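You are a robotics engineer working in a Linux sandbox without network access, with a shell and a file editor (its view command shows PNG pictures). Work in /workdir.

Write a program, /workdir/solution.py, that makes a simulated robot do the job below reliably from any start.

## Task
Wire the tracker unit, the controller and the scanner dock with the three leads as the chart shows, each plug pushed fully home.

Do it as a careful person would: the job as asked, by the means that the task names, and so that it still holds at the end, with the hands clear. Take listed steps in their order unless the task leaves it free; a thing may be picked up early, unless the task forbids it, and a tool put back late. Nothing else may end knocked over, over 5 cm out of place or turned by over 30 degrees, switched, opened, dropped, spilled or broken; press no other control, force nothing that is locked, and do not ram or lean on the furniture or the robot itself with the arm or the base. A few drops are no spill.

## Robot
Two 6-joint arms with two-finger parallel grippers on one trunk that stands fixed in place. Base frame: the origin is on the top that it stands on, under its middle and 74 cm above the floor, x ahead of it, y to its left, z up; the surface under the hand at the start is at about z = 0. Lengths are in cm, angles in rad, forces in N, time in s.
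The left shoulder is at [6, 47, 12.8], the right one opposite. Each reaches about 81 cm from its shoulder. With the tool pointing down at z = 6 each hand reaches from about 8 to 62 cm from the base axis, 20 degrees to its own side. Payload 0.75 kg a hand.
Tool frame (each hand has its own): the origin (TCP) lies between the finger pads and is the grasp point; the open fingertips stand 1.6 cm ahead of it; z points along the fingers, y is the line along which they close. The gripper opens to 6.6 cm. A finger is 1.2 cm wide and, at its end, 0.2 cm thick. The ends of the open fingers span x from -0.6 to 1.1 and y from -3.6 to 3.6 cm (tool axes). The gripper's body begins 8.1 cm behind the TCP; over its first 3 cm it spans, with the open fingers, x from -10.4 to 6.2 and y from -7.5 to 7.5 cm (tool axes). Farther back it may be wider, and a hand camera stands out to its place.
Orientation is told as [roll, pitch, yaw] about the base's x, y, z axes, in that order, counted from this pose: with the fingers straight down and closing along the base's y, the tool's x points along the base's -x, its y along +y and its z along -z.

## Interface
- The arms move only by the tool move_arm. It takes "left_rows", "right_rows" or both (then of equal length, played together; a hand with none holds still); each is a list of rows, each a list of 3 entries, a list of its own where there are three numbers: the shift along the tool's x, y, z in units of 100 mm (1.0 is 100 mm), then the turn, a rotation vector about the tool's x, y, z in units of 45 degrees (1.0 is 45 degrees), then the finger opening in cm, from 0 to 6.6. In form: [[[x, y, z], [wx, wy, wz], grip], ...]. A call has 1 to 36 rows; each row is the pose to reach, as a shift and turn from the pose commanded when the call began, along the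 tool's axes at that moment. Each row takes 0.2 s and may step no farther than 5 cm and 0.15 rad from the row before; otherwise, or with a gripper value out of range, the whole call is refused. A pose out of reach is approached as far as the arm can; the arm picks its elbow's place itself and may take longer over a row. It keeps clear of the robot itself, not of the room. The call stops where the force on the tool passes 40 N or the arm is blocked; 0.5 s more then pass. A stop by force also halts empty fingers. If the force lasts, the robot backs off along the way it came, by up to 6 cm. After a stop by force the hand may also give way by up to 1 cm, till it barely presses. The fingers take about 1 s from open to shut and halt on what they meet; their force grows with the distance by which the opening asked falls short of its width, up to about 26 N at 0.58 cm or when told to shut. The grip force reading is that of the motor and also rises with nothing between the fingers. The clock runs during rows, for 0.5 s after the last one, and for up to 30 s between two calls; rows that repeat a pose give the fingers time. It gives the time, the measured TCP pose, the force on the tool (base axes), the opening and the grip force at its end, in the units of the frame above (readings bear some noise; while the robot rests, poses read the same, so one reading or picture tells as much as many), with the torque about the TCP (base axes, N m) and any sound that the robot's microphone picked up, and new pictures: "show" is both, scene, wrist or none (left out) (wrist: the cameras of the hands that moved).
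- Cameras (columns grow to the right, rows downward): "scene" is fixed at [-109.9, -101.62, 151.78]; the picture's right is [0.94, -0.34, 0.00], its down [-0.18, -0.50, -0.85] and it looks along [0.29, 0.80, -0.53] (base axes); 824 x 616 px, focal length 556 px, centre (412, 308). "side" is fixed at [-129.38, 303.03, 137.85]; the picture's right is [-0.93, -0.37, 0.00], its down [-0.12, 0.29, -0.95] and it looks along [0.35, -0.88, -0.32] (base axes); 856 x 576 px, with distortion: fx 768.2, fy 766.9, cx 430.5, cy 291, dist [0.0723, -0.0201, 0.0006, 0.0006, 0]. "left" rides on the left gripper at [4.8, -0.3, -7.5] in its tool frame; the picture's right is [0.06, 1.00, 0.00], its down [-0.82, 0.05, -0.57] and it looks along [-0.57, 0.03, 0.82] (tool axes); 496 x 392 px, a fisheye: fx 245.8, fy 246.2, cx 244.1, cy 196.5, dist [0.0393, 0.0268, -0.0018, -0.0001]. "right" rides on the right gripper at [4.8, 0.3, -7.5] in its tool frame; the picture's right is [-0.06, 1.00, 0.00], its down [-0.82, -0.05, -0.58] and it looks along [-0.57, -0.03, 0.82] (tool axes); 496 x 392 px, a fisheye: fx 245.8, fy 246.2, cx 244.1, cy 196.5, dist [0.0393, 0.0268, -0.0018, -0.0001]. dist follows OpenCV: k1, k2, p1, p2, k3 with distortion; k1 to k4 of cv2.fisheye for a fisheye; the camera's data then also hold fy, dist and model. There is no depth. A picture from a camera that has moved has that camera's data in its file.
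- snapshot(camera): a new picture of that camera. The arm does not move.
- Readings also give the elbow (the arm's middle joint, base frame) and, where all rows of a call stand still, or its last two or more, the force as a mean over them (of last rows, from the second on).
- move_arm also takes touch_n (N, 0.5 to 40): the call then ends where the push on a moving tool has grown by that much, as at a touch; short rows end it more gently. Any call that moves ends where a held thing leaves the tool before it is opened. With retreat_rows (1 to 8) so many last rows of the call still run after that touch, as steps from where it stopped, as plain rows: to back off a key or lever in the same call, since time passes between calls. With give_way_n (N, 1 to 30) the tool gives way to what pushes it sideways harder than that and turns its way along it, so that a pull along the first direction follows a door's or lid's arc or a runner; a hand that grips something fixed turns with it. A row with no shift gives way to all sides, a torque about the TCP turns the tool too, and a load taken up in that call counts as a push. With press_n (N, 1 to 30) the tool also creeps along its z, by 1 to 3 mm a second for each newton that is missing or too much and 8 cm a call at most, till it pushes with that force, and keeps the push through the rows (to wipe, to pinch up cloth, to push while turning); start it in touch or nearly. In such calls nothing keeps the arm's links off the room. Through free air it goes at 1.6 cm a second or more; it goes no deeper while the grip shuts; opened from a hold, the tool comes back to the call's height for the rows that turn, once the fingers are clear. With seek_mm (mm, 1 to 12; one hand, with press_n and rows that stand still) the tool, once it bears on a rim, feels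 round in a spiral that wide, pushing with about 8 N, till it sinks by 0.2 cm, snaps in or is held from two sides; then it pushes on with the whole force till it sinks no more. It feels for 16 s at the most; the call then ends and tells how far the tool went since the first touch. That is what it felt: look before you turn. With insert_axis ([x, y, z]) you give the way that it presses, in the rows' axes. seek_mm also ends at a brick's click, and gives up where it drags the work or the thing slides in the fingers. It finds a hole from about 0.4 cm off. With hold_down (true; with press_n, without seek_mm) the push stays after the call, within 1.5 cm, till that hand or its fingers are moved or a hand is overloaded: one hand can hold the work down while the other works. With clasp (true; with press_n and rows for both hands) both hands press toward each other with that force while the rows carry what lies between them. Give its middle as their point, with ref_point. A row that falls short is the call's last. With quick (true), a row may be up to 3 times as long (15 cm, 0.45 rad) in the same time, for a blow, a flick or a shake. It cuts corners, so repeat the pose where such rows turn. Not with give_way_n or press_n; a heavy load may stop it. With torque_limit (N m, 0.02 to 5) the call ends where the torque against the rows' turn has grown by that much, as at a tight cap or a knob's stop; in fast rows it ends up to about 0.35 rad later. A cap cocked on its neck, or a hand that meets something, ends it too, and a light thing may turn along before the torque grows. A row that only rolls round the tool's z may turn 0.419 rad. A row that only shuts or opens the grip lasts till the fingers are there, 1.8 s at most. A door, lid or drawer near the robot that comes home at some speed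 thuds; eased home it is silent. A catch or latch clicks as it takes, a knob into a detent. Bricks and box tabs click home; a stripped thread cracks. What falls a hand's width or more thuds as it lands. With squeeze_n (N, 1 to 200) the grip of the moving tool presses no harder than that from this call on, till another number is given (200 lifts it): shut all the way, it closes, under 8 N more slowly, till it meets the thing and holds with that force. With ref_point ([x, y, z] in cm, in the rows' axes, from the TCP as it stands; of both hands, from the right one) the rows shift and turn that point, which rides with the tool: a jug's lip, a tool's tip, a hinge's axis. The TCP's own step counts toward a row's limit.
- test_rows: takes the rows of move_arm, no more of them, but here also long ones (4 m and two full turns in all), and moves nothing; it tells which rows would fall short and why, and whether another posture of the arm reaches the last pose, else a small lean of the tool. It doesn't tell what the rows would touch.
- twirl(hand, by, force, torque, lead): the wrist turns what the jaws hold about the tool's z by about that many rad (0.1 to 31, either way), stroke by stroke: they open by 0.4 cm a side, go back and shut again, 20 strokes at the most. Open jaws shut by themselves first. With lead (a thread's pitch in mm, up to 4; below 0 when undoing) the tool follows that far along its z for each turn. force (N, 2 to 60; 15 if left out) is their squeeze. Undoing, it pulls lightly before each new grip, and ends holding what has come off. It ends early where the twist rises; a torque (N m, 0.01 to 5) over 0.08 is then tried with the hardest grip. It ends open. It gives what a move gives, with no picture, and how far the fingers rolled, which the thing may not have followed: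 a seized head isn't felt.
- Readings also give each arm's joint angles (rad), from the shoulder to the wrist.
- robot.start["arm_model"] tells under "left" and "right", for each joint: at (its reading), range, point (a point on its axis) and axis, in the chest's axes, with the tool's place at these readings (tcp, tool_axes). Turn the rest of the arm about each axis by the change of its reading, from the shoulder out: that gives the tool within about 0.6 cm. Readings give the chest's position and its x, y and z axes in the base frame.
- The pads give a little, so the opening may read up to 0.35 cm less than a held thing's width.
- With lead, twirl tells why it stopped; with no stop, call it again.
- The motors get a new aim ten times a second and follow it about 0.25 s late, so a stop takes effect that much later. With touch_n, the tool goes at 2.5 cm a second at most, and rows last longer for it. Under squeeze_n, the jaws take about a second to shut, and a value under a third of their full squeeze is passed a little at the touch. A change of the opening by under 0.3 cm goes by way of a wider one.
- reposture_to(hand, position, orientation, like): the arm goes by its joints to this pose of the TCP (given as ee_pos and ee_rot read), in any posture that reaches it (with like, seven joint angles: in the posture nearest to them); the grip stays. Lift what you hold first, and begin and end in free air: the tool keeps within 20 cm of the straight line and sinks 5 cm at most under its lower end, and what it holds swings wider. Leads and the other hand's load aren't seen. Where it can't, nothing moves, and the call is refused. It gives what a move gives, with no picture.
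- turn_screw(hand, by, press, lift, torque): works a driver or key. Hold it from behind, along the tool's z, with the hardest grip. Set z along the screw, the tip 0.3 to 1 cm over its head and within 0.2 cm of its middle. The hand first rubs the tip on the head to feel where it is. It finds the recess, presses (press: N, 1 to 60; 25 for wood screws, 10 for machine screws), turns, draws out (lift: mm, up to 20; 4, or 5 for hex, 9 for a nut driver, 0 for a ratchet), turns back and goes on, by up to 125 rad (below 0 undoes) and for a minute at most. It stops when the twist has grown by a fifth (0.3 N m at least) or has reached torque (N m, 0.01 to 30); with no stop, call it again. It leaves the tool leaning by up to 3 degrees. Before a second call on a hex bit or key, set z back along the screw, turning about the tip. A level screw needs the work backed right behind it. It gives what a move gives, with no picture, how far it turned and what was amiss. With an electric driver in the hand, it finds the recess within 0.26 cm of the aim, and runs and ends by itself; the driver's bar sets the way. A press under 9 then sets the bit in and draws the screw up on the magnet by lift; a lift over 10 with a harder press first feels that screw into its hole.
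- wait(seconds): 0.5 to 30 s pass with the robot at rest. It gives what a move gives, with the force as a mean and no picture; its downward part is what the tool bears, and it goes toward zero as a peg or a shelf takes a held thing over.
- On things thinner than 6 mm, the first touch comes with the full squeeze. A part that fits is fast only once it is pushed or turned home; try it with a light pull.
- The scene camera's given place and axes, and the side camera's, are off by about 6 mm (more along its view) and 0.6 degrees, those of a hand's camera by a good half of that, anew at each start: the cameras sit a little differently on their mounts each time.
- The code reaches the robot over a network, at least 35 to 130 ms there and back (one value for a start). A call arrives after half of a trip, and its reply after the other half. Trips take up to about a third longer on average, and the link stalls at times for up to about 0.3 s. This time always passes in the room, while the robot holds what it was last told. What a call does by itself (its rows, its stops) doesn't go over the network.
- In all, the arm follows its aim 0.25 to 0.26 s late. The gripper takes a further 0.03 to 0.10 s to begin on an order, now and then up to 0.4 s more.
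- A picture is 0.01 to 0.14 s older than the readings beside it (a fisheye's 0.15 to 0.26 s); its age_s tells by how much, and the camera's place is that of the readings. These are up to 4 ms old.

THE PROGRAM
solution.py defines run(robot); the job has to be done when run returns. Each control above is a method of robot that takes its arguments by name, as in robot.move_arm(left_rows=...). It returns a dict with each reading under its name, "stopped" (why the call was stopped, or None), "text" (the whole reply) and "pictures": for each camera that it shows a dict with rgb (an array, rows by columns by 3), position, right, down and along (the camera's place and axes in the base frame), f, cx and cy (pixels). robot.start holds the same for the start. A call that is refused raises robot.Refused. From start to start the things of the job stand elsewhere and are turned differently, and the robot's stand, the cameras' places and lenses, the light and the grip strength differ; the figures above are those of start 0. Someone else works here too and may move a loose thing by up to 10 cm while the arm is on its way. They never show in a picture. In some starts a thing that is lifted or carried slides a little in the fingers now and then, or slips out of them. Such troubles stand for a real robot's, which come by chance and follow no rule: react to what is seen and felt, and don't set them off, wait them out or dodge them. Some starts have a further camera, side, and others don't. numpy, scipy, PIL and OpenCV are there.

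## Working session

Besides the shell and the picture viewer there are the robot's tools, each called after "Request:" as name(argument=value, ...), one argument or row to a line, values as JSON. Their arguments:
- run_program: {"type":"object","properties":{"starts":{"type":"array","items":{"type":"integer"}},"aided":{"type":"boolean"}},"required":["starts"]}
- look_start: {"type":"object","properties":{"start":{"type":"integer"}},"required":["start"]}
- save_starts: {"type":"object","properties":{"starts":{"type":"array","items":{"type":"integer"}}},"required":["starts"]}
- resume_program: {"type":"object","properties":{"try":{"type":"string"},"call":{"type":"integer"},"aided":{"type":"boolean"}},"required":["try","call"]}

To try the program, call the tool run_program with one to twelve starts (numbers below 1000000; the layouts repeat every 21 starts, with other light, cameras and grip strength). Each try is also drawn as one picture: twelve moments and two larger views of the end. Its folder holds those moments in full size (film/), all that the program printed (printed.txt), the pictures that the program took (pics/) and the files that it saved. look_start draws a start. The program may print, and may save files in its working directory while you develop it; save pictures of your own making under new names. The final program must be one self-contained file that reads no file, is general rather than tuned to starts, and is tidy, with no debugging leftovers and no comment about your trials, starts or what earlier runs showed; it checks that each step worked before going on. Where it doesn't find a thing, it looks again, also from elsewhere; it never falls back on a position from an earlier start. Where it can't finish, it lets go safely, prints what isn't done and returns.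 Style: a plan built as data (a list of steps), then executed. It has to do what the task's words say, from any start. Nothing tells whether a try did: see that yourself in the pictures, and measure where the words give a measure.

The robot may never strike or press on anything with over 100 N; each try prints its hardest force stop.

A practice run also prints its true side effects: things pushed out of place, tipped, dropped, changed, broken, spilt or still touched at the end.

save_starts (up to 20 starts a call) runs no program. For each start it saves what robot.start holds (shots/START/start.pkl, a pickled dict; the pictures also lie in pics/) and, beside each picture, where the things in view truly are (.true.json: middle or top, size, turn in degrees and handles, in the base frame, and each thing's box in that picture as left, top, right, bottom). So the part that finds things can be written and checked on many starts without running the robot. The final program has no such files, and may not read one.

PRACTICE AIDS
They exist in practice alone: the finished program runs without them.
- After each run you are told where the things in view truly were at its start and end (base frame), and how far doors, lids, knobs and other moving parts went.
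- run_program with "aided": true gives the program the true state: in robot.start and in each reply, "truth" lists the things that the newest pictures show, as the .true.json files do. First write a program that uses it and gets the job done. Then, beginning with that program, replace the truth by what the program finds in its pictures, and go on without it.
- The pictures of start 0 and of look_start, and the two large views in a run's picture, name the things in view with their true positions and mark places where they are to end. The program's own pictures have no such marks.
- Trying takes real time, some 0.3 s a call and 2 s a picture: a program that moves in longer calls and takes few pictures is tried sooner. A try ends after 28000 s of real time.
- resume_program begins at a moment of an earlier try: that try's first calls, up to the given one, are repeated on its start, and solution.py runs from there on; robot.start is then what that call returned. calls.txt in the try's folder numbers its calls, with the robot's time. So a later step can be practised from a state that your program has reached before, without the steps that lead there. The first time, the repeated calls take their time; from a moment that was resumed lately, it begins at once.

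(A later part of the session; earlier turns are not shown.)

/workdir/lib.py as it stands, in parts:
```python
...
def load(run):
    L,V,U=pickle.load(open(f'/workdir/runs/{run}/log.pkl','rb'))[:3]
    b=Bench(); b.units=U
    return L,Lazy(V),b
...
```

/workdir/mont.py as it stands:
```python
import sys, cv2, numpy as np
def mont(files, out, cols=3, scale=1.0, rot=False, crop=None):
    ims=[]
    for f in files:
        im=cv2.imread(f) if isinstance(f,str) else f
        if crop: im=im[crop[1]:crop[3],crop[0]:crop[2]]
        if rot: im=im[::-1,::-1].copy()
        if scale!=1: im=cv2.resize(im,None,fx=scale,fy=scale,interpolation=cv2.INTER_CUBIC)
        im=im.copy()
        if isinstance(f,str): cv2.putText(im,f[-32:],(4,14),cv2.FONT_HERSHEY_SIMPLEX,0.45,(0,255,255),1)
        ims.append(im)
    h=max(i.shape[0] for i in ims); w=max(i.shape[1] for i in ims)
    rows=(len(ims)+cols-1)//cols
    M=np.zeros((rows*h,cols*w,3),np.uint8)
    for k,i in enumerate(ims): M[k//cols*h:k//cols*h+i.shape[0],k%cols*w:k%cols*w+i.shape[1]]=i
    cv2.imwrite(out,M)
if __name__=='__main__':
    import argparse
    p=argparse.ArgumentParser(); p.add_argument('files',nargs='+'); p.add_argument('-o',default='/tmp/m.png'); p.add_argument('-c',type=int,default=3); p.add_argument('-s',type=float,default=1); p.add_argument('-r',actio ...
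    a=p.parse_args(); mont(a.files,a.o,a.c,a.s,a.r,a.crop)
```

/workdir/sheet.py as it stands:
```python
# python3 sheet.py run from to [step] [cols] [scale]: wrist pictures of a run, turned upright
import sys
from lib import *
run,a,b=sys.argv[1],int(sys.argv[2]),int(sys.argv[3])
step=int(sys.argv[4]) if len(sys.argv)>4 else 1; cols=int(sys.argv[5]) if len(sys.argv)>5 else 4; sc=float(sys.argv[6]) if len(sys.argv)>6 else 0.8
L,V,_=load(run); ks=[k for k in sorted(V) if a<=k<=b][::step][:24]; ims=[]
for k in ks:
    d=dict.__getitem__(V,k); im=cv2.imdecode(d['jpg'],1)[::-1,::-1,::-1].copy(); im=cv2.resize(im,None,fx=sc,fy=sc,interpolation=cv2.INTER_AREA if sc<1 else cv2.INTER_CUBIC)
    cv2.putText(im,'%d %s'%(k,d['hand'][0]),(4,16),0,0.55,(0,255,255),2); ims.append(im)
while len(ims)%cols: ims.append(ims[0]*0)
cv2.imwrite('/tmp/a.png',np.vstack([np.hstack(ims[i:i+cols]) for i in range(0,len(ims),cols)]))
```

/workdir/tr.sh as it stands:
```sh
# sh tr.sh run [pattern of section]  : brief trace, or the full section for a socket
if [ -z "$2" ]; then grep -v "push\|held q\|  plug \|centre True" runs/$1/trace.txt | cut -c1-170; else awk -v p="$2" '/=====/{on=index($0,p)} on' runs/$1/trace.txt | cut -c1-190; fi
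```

View /tmp/a.png

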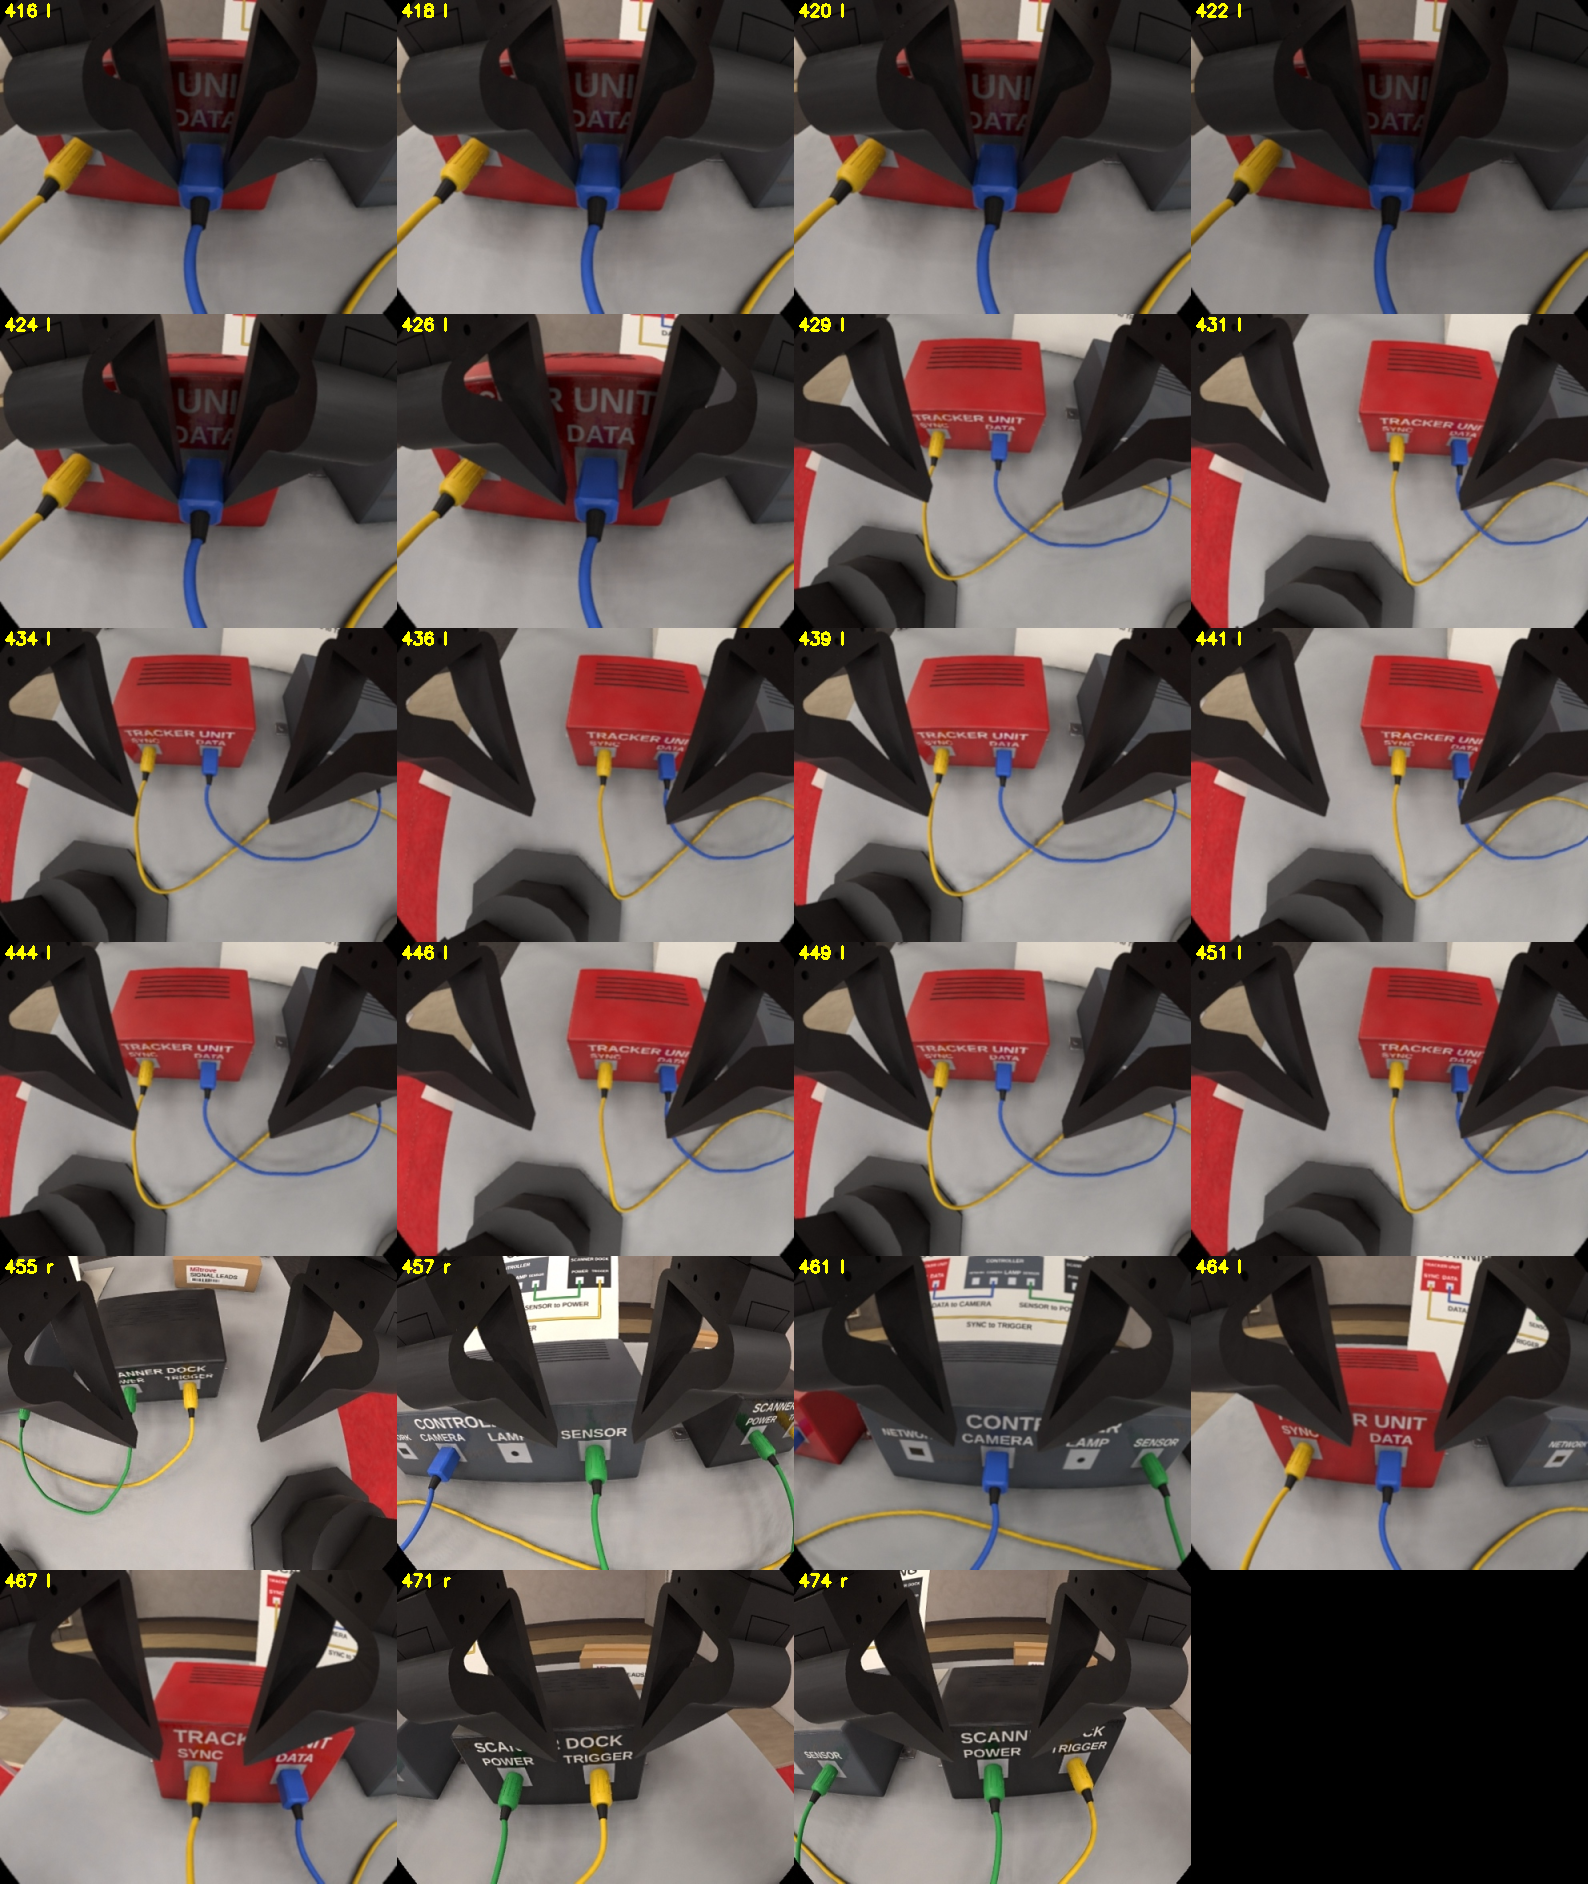

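```bash
cd /workdir; python3 sheet.py 024_start26 393 477 1 4 0.8; python3 - <<'E'
from lib import *
L,V,b=load('024_start26')
for i in list(range(398,408))+list(range(416,428))+list(range(441,453)):
    n,k,r=L[i]
    print(i+1,n, [len(k.get('left_rows',[]))]+[r.get(x) for x in ('left_ee_pos','left_ee_rot','left_ft_force','left_finger_gap')] if n=='move_arm' else '')
E
```

```text
399 move_arm [22, [9.32, 33.25, 5.69], [0.023, -0.302, 1.466], [-0.3, -0.4, 1.7], 3.99]
400 snapshot 
401 move_arm [6, [8.64, 33.02, 2.69], [0.032, -0.276, 1.48], [0.8, -1.2, 0.8], 3.99]
402 move_arm [3, [8.62, 33.0, 2.49], [0.032, -0.276, 1.478], [1.4, -0.5, 1.3], 3.99]
403 move_arm [3, [8.62, 33.04, 2.26], [0.032, -0.276, 1.478], [1.0, -0.8, 1.8], 3.99]
404 move_arm [3, [8.6, 33.06, 2.13], [0.032, -0.276, 1.48], [0.5, -1.3, 0.9], 3.99]
405 move_arm [3, [8.58, 33.14, 1.88], [0.033, -0.285, 1.478], [0.9, 1.4, 10.1], 4.01]
406 move_arm [3, [8.56, 32.79, 2.1], [0.029, -0.269, 1.475], [-0.5, -0.4, -2.0], 3.99]
407 move_arm [3, [8.55, 32.7, 2.24], [0.028, -0.26, 1.475], [-0.4, 0.9, 0.3], 0.01]
408 move_arm [3, [8.71, 32.64, 2.25], [0.024, -0.258, 1.478], [2.4, 1.0, 3.3], 3.45]
417 move_arm [36, [9.06, 32.72, 5.73], [0.023, -0.538, 1.438], [-0.8, -0.5, 1.5], 3.99]
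418 move_arm [1, [9.06, 32.73, 5.72], [0.023, -0.538, 1.438], [-0.3, -1.3, 1.6], 3.99]
419 snapshot 
420 move_arm [6, [8.15, 32.71, 2.7], [0.032, -0.53, 1.45], [1.5, -0.7, 1.6], 3.99]
421 move_arm [3, [8.16, 32.75, 2.43], [0.031, -0.532, 1.451], [0.2, -1.2, 0.9], 3.99]
422 move_arm [3, [8.13, 32.82, 2.3], [0.033, -0.529, 1.45], [0.6, -2.2, 1.0], 3.99]
423 move_arm [3, [8.06, 32.58, 2.27], [0.033, -0.523, 1.446], [0.0, 2.3, -0.7], 3.99]
424 move_arm [3, [8.11, 32.71, 1.96], [0.033, -0.529, 1.449], [-0.8, -3.6, 5.6], 3.99]
425 move_arm [3, [8.1, 32.71, 1.95], [0.033, -0.527, 1.448], [0.1, -2.3, 15.3], 3.99]
426 move_arm [3, [8.1, 32.71, 1.95], [0.035, -0.527, 1.449], [-0.3, -1.9, 15.7], 3.99]
427 move_arm [3, [7.22, 32.85, 1.95], [0.063, -0.534, 1.442], [-11.0, -2.2, 15.8], 0.28]
428 test_rows 
442 move_arm [23, [11.03, 26.14, 5.91], [-0.026, -0.298, -1.564], [0.1, -0.7, 1.3], 3.95]
443 snapshot 
444 move_arm [6, [10.68, 26.04, 2.87], [-0.049, -0.302, -1.549], [0.0, -1.1, 1.0], 3.95]
445 move_arm [3, [10.65, 26.06, 2.71], [-0.049, -0.302, -1.552], [0.5, 0.5, 2.4], 3.95]
446 move_arm [3, [10.63, 26.08, 2.46], [-0.049, -0.3, -1.551], [0.7, -0.8, 1.9], 3.95]
447 move_arm [3, [10.63, 26.01, 2.35], [-0.051, -0.304, -1.545], [0.2, -0.7, 2.7], 3.95]
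448 move_arm [3, [10.65, 26.02, 2.08], [-0.044, -0.302, -1.555], [1.0, 0.4, 2.5], 3.95]
449 move_arm [3, [10.63, 26.08, 1.96], [-0.046, -0.304, -1.55], [-0.9, 0.0, 6.0], 3.97]
450 move_arm [3, [10.65, 26.08, 1.95], [-0.047, -0.305, -1.547], [-4.1, 11.6, 23.6], 3.92]
451 move_arm [3, [10.66, 26.06, 1.96], [-0.052, -0.302, -1.543], [-4.6, 18.5, 26.5], 3.93]
452 move_arm [3, [11.62, 25.91, 1.9], [-0.035, -0.313, -1.529], [7.3, 11.6, 11.7], 0.28]
453 test_rows 
```

View /tmp/a.png

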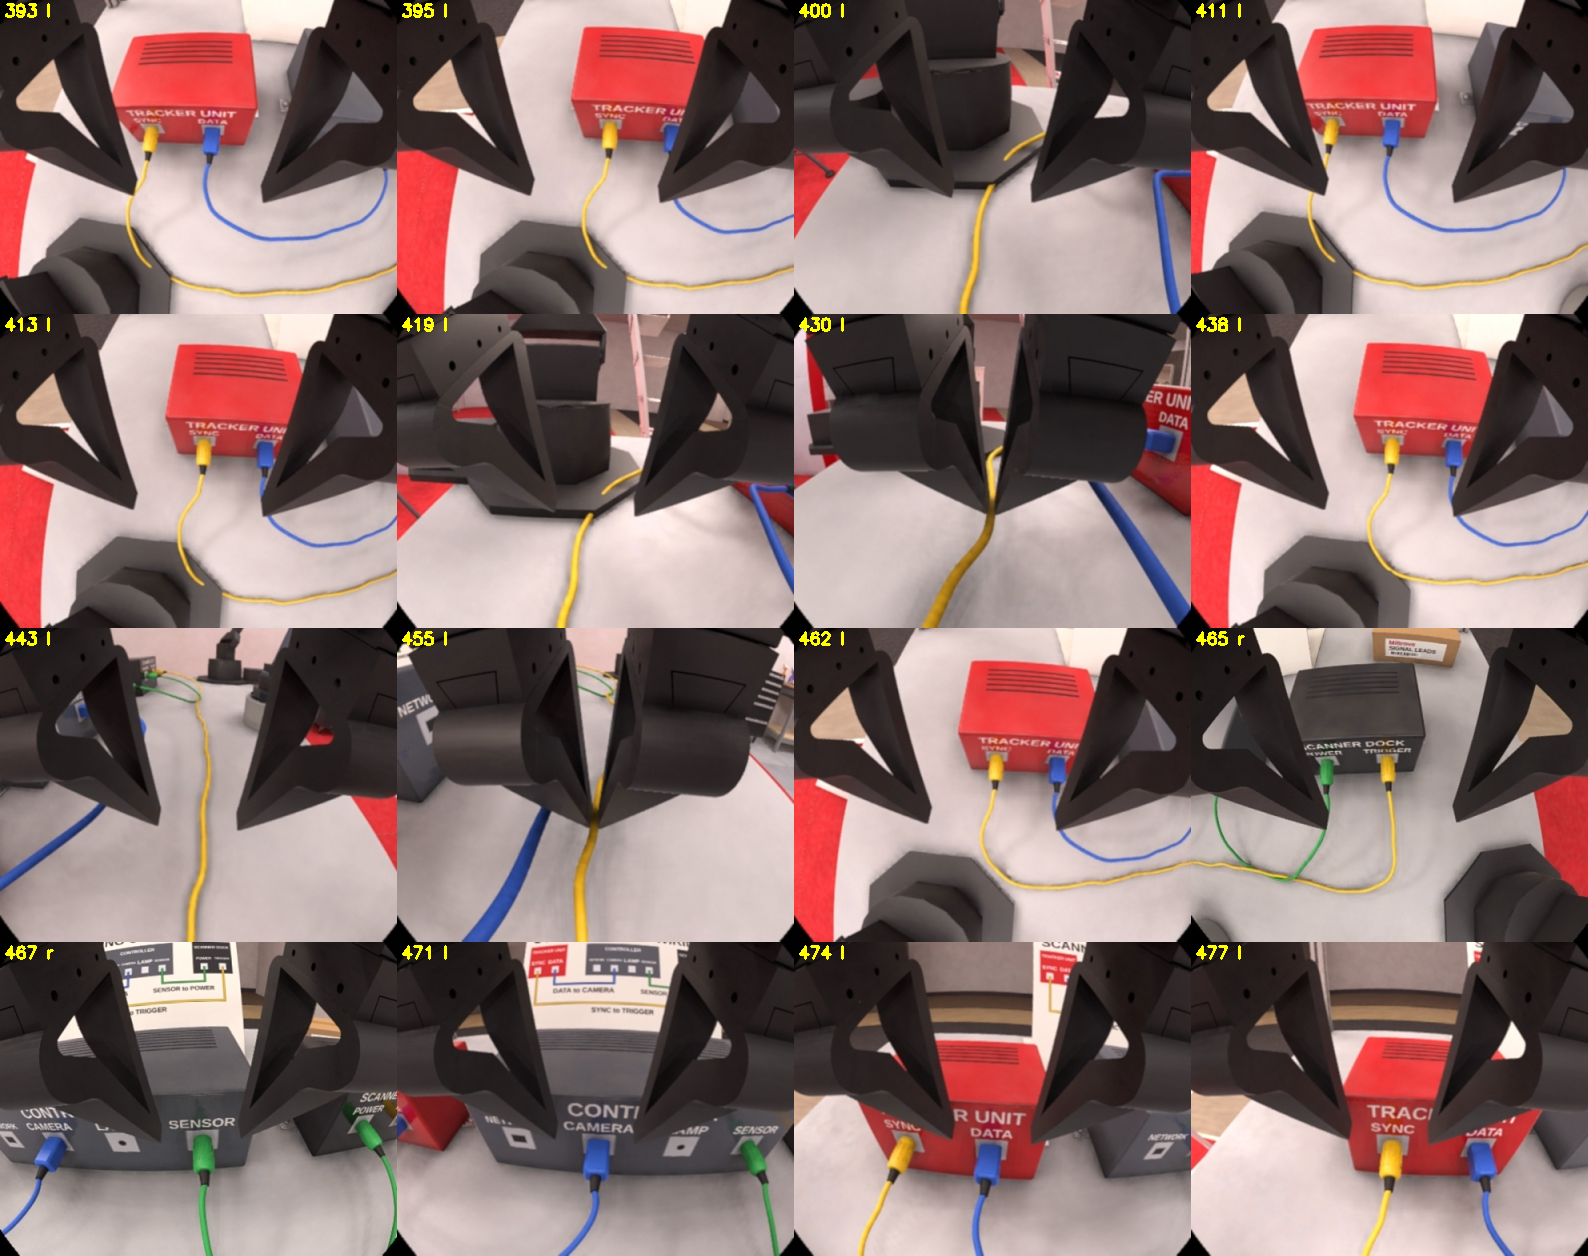

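```bash
cd /workdir; sh tr.sh 024_start30 SENSOR | head -40; sh tr.sh 024_start38 | sed -n '/SYNC/,$p' | head -40; sh tr.sh 024_start21 SENSOR; grep -H "from foot" runs/024*/trace.txt | awk '{printf "%s %s; ", substr($1,10,7),$5}'
```

```text
  30 ===== connect SENSOR () {} t=58
  33   plug [ 6.72 10.68  0.17 -0.    1.32 25.71] loc 151 tool [ 8.56 10.58 13.4   0.78  9.51 -0.35]
  36  grasp (0.8,) left [  5.17   9.94   1.37  -0.   -15.87  25.71] along -1.7 open 4.0 room 0.8 None
  38   plug [ 6.98 10.74  0.46  0.   -1.02 26.06] loc 104 tool [  5.68   9.91   8.33   0.33 -16.73  26.11]
  43   plug [ 7.09 10.7   0.6  -0.   -1.26 26.21] loc 96 tool [  5.5    9.88   4.73  -0.12 -18.16  26.13]
  47   centre True [ 7.15 10.64  0.69  0.   -1.15 26.05] q 0.98 off [-0.14 -0.01 -0.   -0.2   0.33 -0.27] F [0.42 4.34 0.03]
  48   pinch 1.44 [  5.71   9.76   1.82  -0.36 -18.66  26.19] [-0.26  1.33  1.  ]
  50   held q 1.00 loc 0 pad [-1.64 -0.    0.06] rot [ 0.14 -0.35] tip [-19.95  16.53  -3.3 ] [-1.31 25.51] F [-0.06  0.09 -3.22] 1.44
  50 ===== let_go SENSOR <run_path>.Trouble: there is no free way for the plug
 394 ===== connect SENSOR () {} t=549
 396   plug None loc 114 tool [19.62  0.84 13.34 -0.51 11.    1.05]
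 405 search (0,) {'SENSOR': array([ 7.1 ,  5.6 , 79.17])}
 407   plug [ 7.1   5.63  0.28  0.    1.9  78.05] loc 161 tool [12.23  4.09 13.05  1.31 11.15  0.18]
 418  grasp (0.8,) left [   7.34    6.78    1.36    0.    -33.41 -101.95] along 0.8 open 2.9 room 2.3 [16.15 -3.46 29.01]
 420   plug [ 7.28  5.12  0.79  0.   -0.53 77.53] loc 51 tool [   8.02    6.41    7.56    0.82  -32.22 -102.57]
 424   plug [ 7.31  5.16  0.81  0.   -0.41 77.68] loc 0 tool [   7.44    6.19    4.97   -0.25  -31.18 -102.18]
 429   centre True [ 7.38  5.26  0.81  0.   -1.05 78.03] q 0.94 off [-0.13 -0.03 -0.05  0.52 -0.18  0.31] F [-0.85 -1.78  0.42]
 430   pinch 0.41 [   7.71    6.47    1.93   -0.09  -30.73 -102.58] [-0.21 -0.29  0.19]
 442   laid [  15.55   -2.9    13.72   -1.02  -31.24 -151.44] [ 0.41  0.01 -2.71]
 445   plug [15.73 -3.02  0.34  0.    2.25 15.76] loc 96 tool [17.48 -4.14 13.6  -0.94 10.79 -0.06]
 448  grasp (0.8,) right [ 14.09  -3.48   1.57   0.   -14.94  15.76] along -1.7 open 4.0 room 2.5 None
 450   plug [15.72 -3.01  0.54  0.    0.58 15.25] loc 97 tool [ 13.38  -3.31   7.99  -0.91 -15.68  16.06]
 454   plug [15.76 -3.08  0.52 -0.   -0.79 15.54] loc 87 tool [ 14.23  -3.63   4.61  -0.32 -17.14  15.5 ]
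 459   centre True [15.83 -3.04  0.29  0.   -2.37 15.4 ] q 1.00 off [-0.03  0.07  0.08  0.5  -0.47 -0.03] F [-0.01  4.77 -1.6 ]
 460   pinch 1.43 [ 14.12  -3.61   1.33  -0.43 -19.08  15.72] [ 0.35  2.97 -0.7 ]
 462   held q 0.93 loc 68 pad [-1.74 -0.   -0.05] rot [-0.89 -0.13] tip [-11.48   2.55  -3.4 ] [-2.49 15.07] F [-0.17 -0.5  -3.1 ] 1.43
 465   held q 1.00 loc 86 pad [-1.72 -0.   -0.07] rot [-0.88 -0.04] tip [-2.08  0.34  0.58] [1.38 0.18] F [0.1  0.55 1.23] 1.43
 467   held q 0.99 loc 81 pad [-1.72 -0.   -0.07] rot [-0.88 -0.05] tip [-1.43 -0.02 -0.2 ] [0.21 0.18] F [ 0.23  0.42 -0.19] 1.43
 469   held q 0.99 loc 81 pad [-1.72 -0.   -0.07] rot [-0.72 -0.12] tip [-0.75  0.06  0.08] [ 0.44 -0.09] F [-0.23 -1.12 -0.63] 1.43
 469  push [0.3 1.5] [[0.   0.08]]
 471   held q 0.95 loc 84 pad [-1.69 -0.   -0.1 ] rot [-0.52 -0.31] tip [0.14 0.02 0.07] [-0.1  -0.02] F [-1.68  0.71  1.13] 1.42
 471  push [0.3 4.5] [[0.   0.08]]
 473   held q 0.97 loc 85 pad [-1.68 -0.01 -0.1 ] rot [ 0.07 -0.22] tip [ 0.26 -0.01  0.09] [0.8  0.03] F [-4.18  0.72 -2.1 ] 1.42
 473  push [0.56 4.  ] [[-0.01  0.09]]
 475   held q 0.98 loc 83 pad [-1.68 -0.   -0.09] rot [-0.01 -0.23] tip [0.3  0.   0.08] [0.16 0.16] F [-5.82 -1.07 -0.88] 1.43
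 475  push [0.6 7. ] [[-0.01  0.09]]
 477   held q 0.99 loc 83 pad [-1.68 -0.   -0.09] rot [ 0.08 -0.23] tip [ 0.39 -0.    0.08] [0.25 0.27] F [-8.54  1.07  0.17] 1.42
 477  push [ 0.69 10.  ] [[-0.01  0.09]]
 479   held q 0.95 loc 89 pad [-1.67 -0.   -0.1 ] rot [ 0.36 -0.29] tip [ 0.65 -0.01  0.09] [ 0.47 -0.14] F [-10.61  -0.45  -0.99] 1.42
 479  push [ 0.95 10.3 ] [[-0.01  0.09]]
  20 wiring {'SYNC': 'yellow', 'DATA': 'blue', 'CAMERA': 'blue', 'SENSOR': 'green', 'POWER': 'green', 'TRIGGER': 'yellow'}
  29 search () {'DATA': array([ 24.11,  22.3 , -11.38]), 'CAMERA': array([19.35, -0.97, -8.78]), 'SENSOR': array([18.32, -9.02, -5.23]), 'POWER': array([ 15.96, -31.68,  
  29 ===== connect SENSOR () {} t=53
  34  grasp (0.8,) right [ 16.66  -8.92   1.61  -0.   -14.45  -5.49] along -1.7 open 4.0 room 5.0 None
  51   pinch 1.47 [ 16.61  -8.73   1.64   0.27 -18.82  -5.54] [ 0.56  2.11 -0.41]
  84   short -0.02 q 1.00 loc 85 [ 0.02 -0.   -0.02 -1.06 -0.22  0.15]
  85 ===== connect CAMERA () {} t=136
  90  grasp (0.8,) right [ 17.69  -0.84   1.69  -0.   -18.21 -10.96] along -1.7 open 4.0 room 3.3 None
 105   pinch 1.68 [ 17.87  -0.73   1.56   0.28 -18.73 -11.98] [0.46 6.06 0.34]
 129    SOUND snap
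 136   short -0.01 q 0.98 loc 83 [ 0.01  0.01 -0.02 -0.52  0.2   0.23]
 137 ===== connect DATA () {} t=210
 142  grasp (0.8,) left [ 22.47  22.42   1.9    0.   -19.47   1.55] along -1.7 open 4.0 room 9.2 None
 153   pinch 1.69 [ 22.47  22.36   1.99  -0.08 -18.02   1.05] [-0.98  2.27 -0.03]
 179    SOUND snap
 186   short -0.06 q 0.99 loc 70 [ 0.06 -0.01 -0.05  0.55  0.58  0.41]
 187 ===== connect SYNC () {} t=285
 261  grasp (0.8,) left [ 16.67  36.27   1.59   0.58   5.11 -38.66] along 2.4 open 6.6 room 0.1 [16.04 25.92  0.37]
 276 ===== let_go SYNC <run_path>.Trouble: the fingers closed on nothing
 278 ===== connect TRIGGER () {} t=359
 284  grasp (0.8,) right [ 22.38 -37.25   1.46   0.    -4.38   4.8 ] along 2.4 open 4.0 room 1.3 [ 20.44 -27.94   0.37]
 309   pinch 0.51 [ 22.58 -37.31   2.22   0.43  -7.52   6.44] [ 0.16  1.13 -0.8 ]
 319   laid [ 22.68 -27.88  13.95   0.14  -5.62   0.12] [-0.12 -0.04 -2.63]
 324  grasp (0.8,) right [ 18.48 -28.59   1.52   0.   -15.33  19.98] along -1.7 open 4.0 room 3.0 None
 338   pinch 1.47 [ 18.5  -28.73   1.85  -0.16 -17.97  19.22] [-1.92 -2.58 -0.12]
 368    SOUND snap
 377   short 0.03 q 1.00 loc 57 [-0.03  0.   -0.   -0.38 -0.03  0.42]
 378 ===== connect POWER () {} t=492
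 393  grasp (0.8,) right [ 15.79 -31.87   1.45   0.87   7.78  26.53] along -0.7 open 4.9 room 1.7 [ 20.44 -28.44   0.37]
 406   pinch 1.48 [ 15.83 -31.94   1.64  -0.26   6.04  26.46] [1.2  1.35 0.73]
 416   laid [ 18.58 -28.46  14.12  -0.03   5.83   0.11] [ 0.29 -0.43 -2.81]
 421  grasp (0.8,) right [ 17.94 -28.82   1.49   0.   -16.33   5.85] along -1.7 open 4.0 room 1.6 None
 433   pinch 1.47 [ 17.96 -28.57   1.9   -0.24 -16.98   5.4 ] [-1.35 -2.66  0.18]
 455    SOUND snap
 462   short 0.01 q 0.99 loc 56 [-0.01  0.02 -0.01  1.76 -0.33 -0.38]
 463 ===== connect SYNC () {} t=595
 471  grasp none (0.8,)
 476  TOW () left [  0.94  32.23   1.97   0.   -17.19  46.73] along 0.0 open 4.0 room 2.2 [19.83 13.49 46.73]
 487   pinch 0.31 [  0.27  32.47   1.91  -0.21 -16.31  46.68] [-0.47  0.48 -0.8 ]
 496   laid [ 19.53  13.12  13.81   0.05 -16.87  46.62] [ 0.12 -0.14 -2.56]
  36 ===== connect SENSOR () {} t=67
  39   plug [24.66  6.48  0.6   0.    0.54  5.34] loc 57 tool [26.49  6.31 13.74  1.11 11.06  0.31]
  42  grasp (0.8,) right [ 22.93   6.32   1.78   0.   -16.65   5.34] along -1.7 open 4.0 room 9.3 None
  44   plug [24.79  6.47  0.65 -0.    0.05  4.36] loc 76 tool [ 22.64   6.83   8.64  -0.37 -18.25   5.09]
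  48   plug [24.69  6.48  0.78 -0.   -0.83  4.52] loc 61 tool [ 22.99   6.35   4.95   0.2  -17.56   3.95]
  56   centre True [24.75  6.52  0.72  0.   -2.03  3.86] q 1.00 off [-0.   -0.03 -0.01 -0.1  -0.09 -0.09] F [-0.38 -6.06 -0.03]
  57   pinch 1.47 [ 22.95   6.44   2.02  -0.07 -19.14   3.83] [-0.92 -7.27  0.06]
  59   held q 0.98 loc 25 pad [-1.63 -0.    0.18] rot [0.32 0.03] tip [-4.11 12.03 -3.41] [-1.3   4.56] F [-0.03  0.03 -2.85] 1.47
  62   held q 0.99 loc 103 pad [-1.62 -0.    0.18] rot [0.41 0.08] tip [-1.8   0.19  0.69] [0.52 0.07] F [0.03 1.71 1.14] 1.47
  64   held q 1.00 loc 111 pad [-1.63 -0.    0.19] rot [0.41 0.05] tip [-1.16 -0.16 -0.27] [ 0.32 -0.52] F [-0.18 -0.52 -1.26] 1.47
  66   held q 0.98 loc 121 pad [-1.61 -0.    0.17] rot [0.63 0.01] tip [-0.65 -0.12  0.13] [ 0.   -0.33] F [-0.19 -1.39 -0.82] 1.47
  68   held q 0.98 loc 108 pad [-1.62 -0.    0.18] rot [0.61 0.06] tip [-0.65  0.25  0.05] [0.02 0.11] F [-0.13 -0.51 -0.4 ] 1.47
  70   held q 0.98 loc 123 pad [-1.61 -0.    0.17] rot [0.62 0.04] tip [-0.64 -0.17  0.13] [-0.07 -0.2 ] F [ 0.44 -0.28 -1.18] 1.47
  72   held q 0.98 loc 117 pad [-1.61 -0.    0.17] rot [0.62 0.05] tip [-0.67 -0.03  0.1 ] [-0.06 -0.05] F [-0.9  -3.75 -1.21] 1.47
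  72  push [0.3 1.5] [[0.   0.08]]
  74   held q 0.95 loc 106 pad [-1.6  -0.    0.16] rot [ 1.98 -0.02] tip [0.1  0.02 0.09] [1.48 0.04] F [-3.28 -3.76 -1.38] 1.46
  74  push [0.3 4.5] [[0.   0.08]]
  76   held q 0.96 loc 110 pad [-1.6  -0.01  0.18] rot [3.9 0. ] tip [0.29 0.02 0.08] [ 3.35 -0.2 ] F [-4.79 -1.66 -2.24] 1.46
  76  push [0.59 4.  ] [[0.02 0.08]]
  78   held q 0.94 loc 108 pad [-1.54 -0.    0.17] rot [3.37 0.07] tip [0.35 0.02 0.08] [-0.22  0.11] F [-5.58 -2.25  0.71] 1.46
  78  push [0.65 7.  ] [[0.02 0.08]]
  80   held q 0.95 loc 107 pad [-1.51 -0.01  0.17] rot [3.05 0.11] tip [0.39 0.02 0.09] [-0.41  0.08] F [-9.67 -4.1  -3.41] 1.46
  80  push [ 0.69 10.  ] [[0.02 0.08]]
  81    SOUND snap
  82   held q 1.00 loc 101 pad [-1.47 -0.01  0.18] rot [5.39 0.1 ] tip [0.86 0.02 0.07] [ 1.78 -0.2 ] F [-10.7   -2.42  -0.31] 1.46
  82  push [ 0.95 16.  ] [[0.02 0.08]]
  84   held q 0.97 loc 96 pad [-1.39 -0.01  0.21] rot [3.29 0.05] tip [0.92 0.04 0.05] [-0.01  0.02] F [-19.14  -4.92  -1.39] 1.46
  84  push [ 0.95 19.  ] [[0.02 0.08]]
  86   held q 0.97 loc 95 pad [-1.37 -0.    0.2 ] rot [ 3.31 -0.04] tip [0.89 0.01 0.08] [ 0.1  -0.34] F [-23.36  -6.48  -0.71] 1.43
  86  push [0.89 0.  ] [[0.02 0.08]]
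  88   held q 1.00 loc 92 pad [-1.37 -0.01  0.2 ] rot [ 3.27 -0.04] tip [0.92 0.04 0.05] [-0.33 -0.09] F [-0.33 -0.21  0.74] 1.43
  90   short 0.03 q 1.00 loc 107 [-0.03  0.01  0.03  0.88 -0.27 -0.21]
 499 ===== check SENSOR
 501   short 0.07 q 1.00 loc 169 [-0.07  0.01  0.01 -0.57  0.02  1.73]
start21 11.73; start21 0.94; start21 11.20; start22 11.01; start22 1.47; start22 9.23; start23 8.37; start23 9.78; start23 2.00; start24 9.93; start24 1.62; start24 9.58; start25 2.53; start25 10.48; start25 8.52; start26 9.07; start26 -2.07; start26 9.07; start26 -2.07; start26 -0.83; start26 0.94; start26 8.18; start27 11.56; start27 0.25; start27 0.78; start27 0.96; start27 9.44; start28 9.22; start28 10.83; start28 1.27; start29 11.35; start29 3.92; start29 7.82; start30 10.48; start30 1.99; start30 8.90; start38 9.78; start38 1.64; start38 8.88; start41 11.01; start41 0.22; start41 11.01; start41 0.22; start41 11.01; start41 0.22; start41 11.01; start41 0.22; start41 11.01; start41 0.22; start41 13.13; 
```

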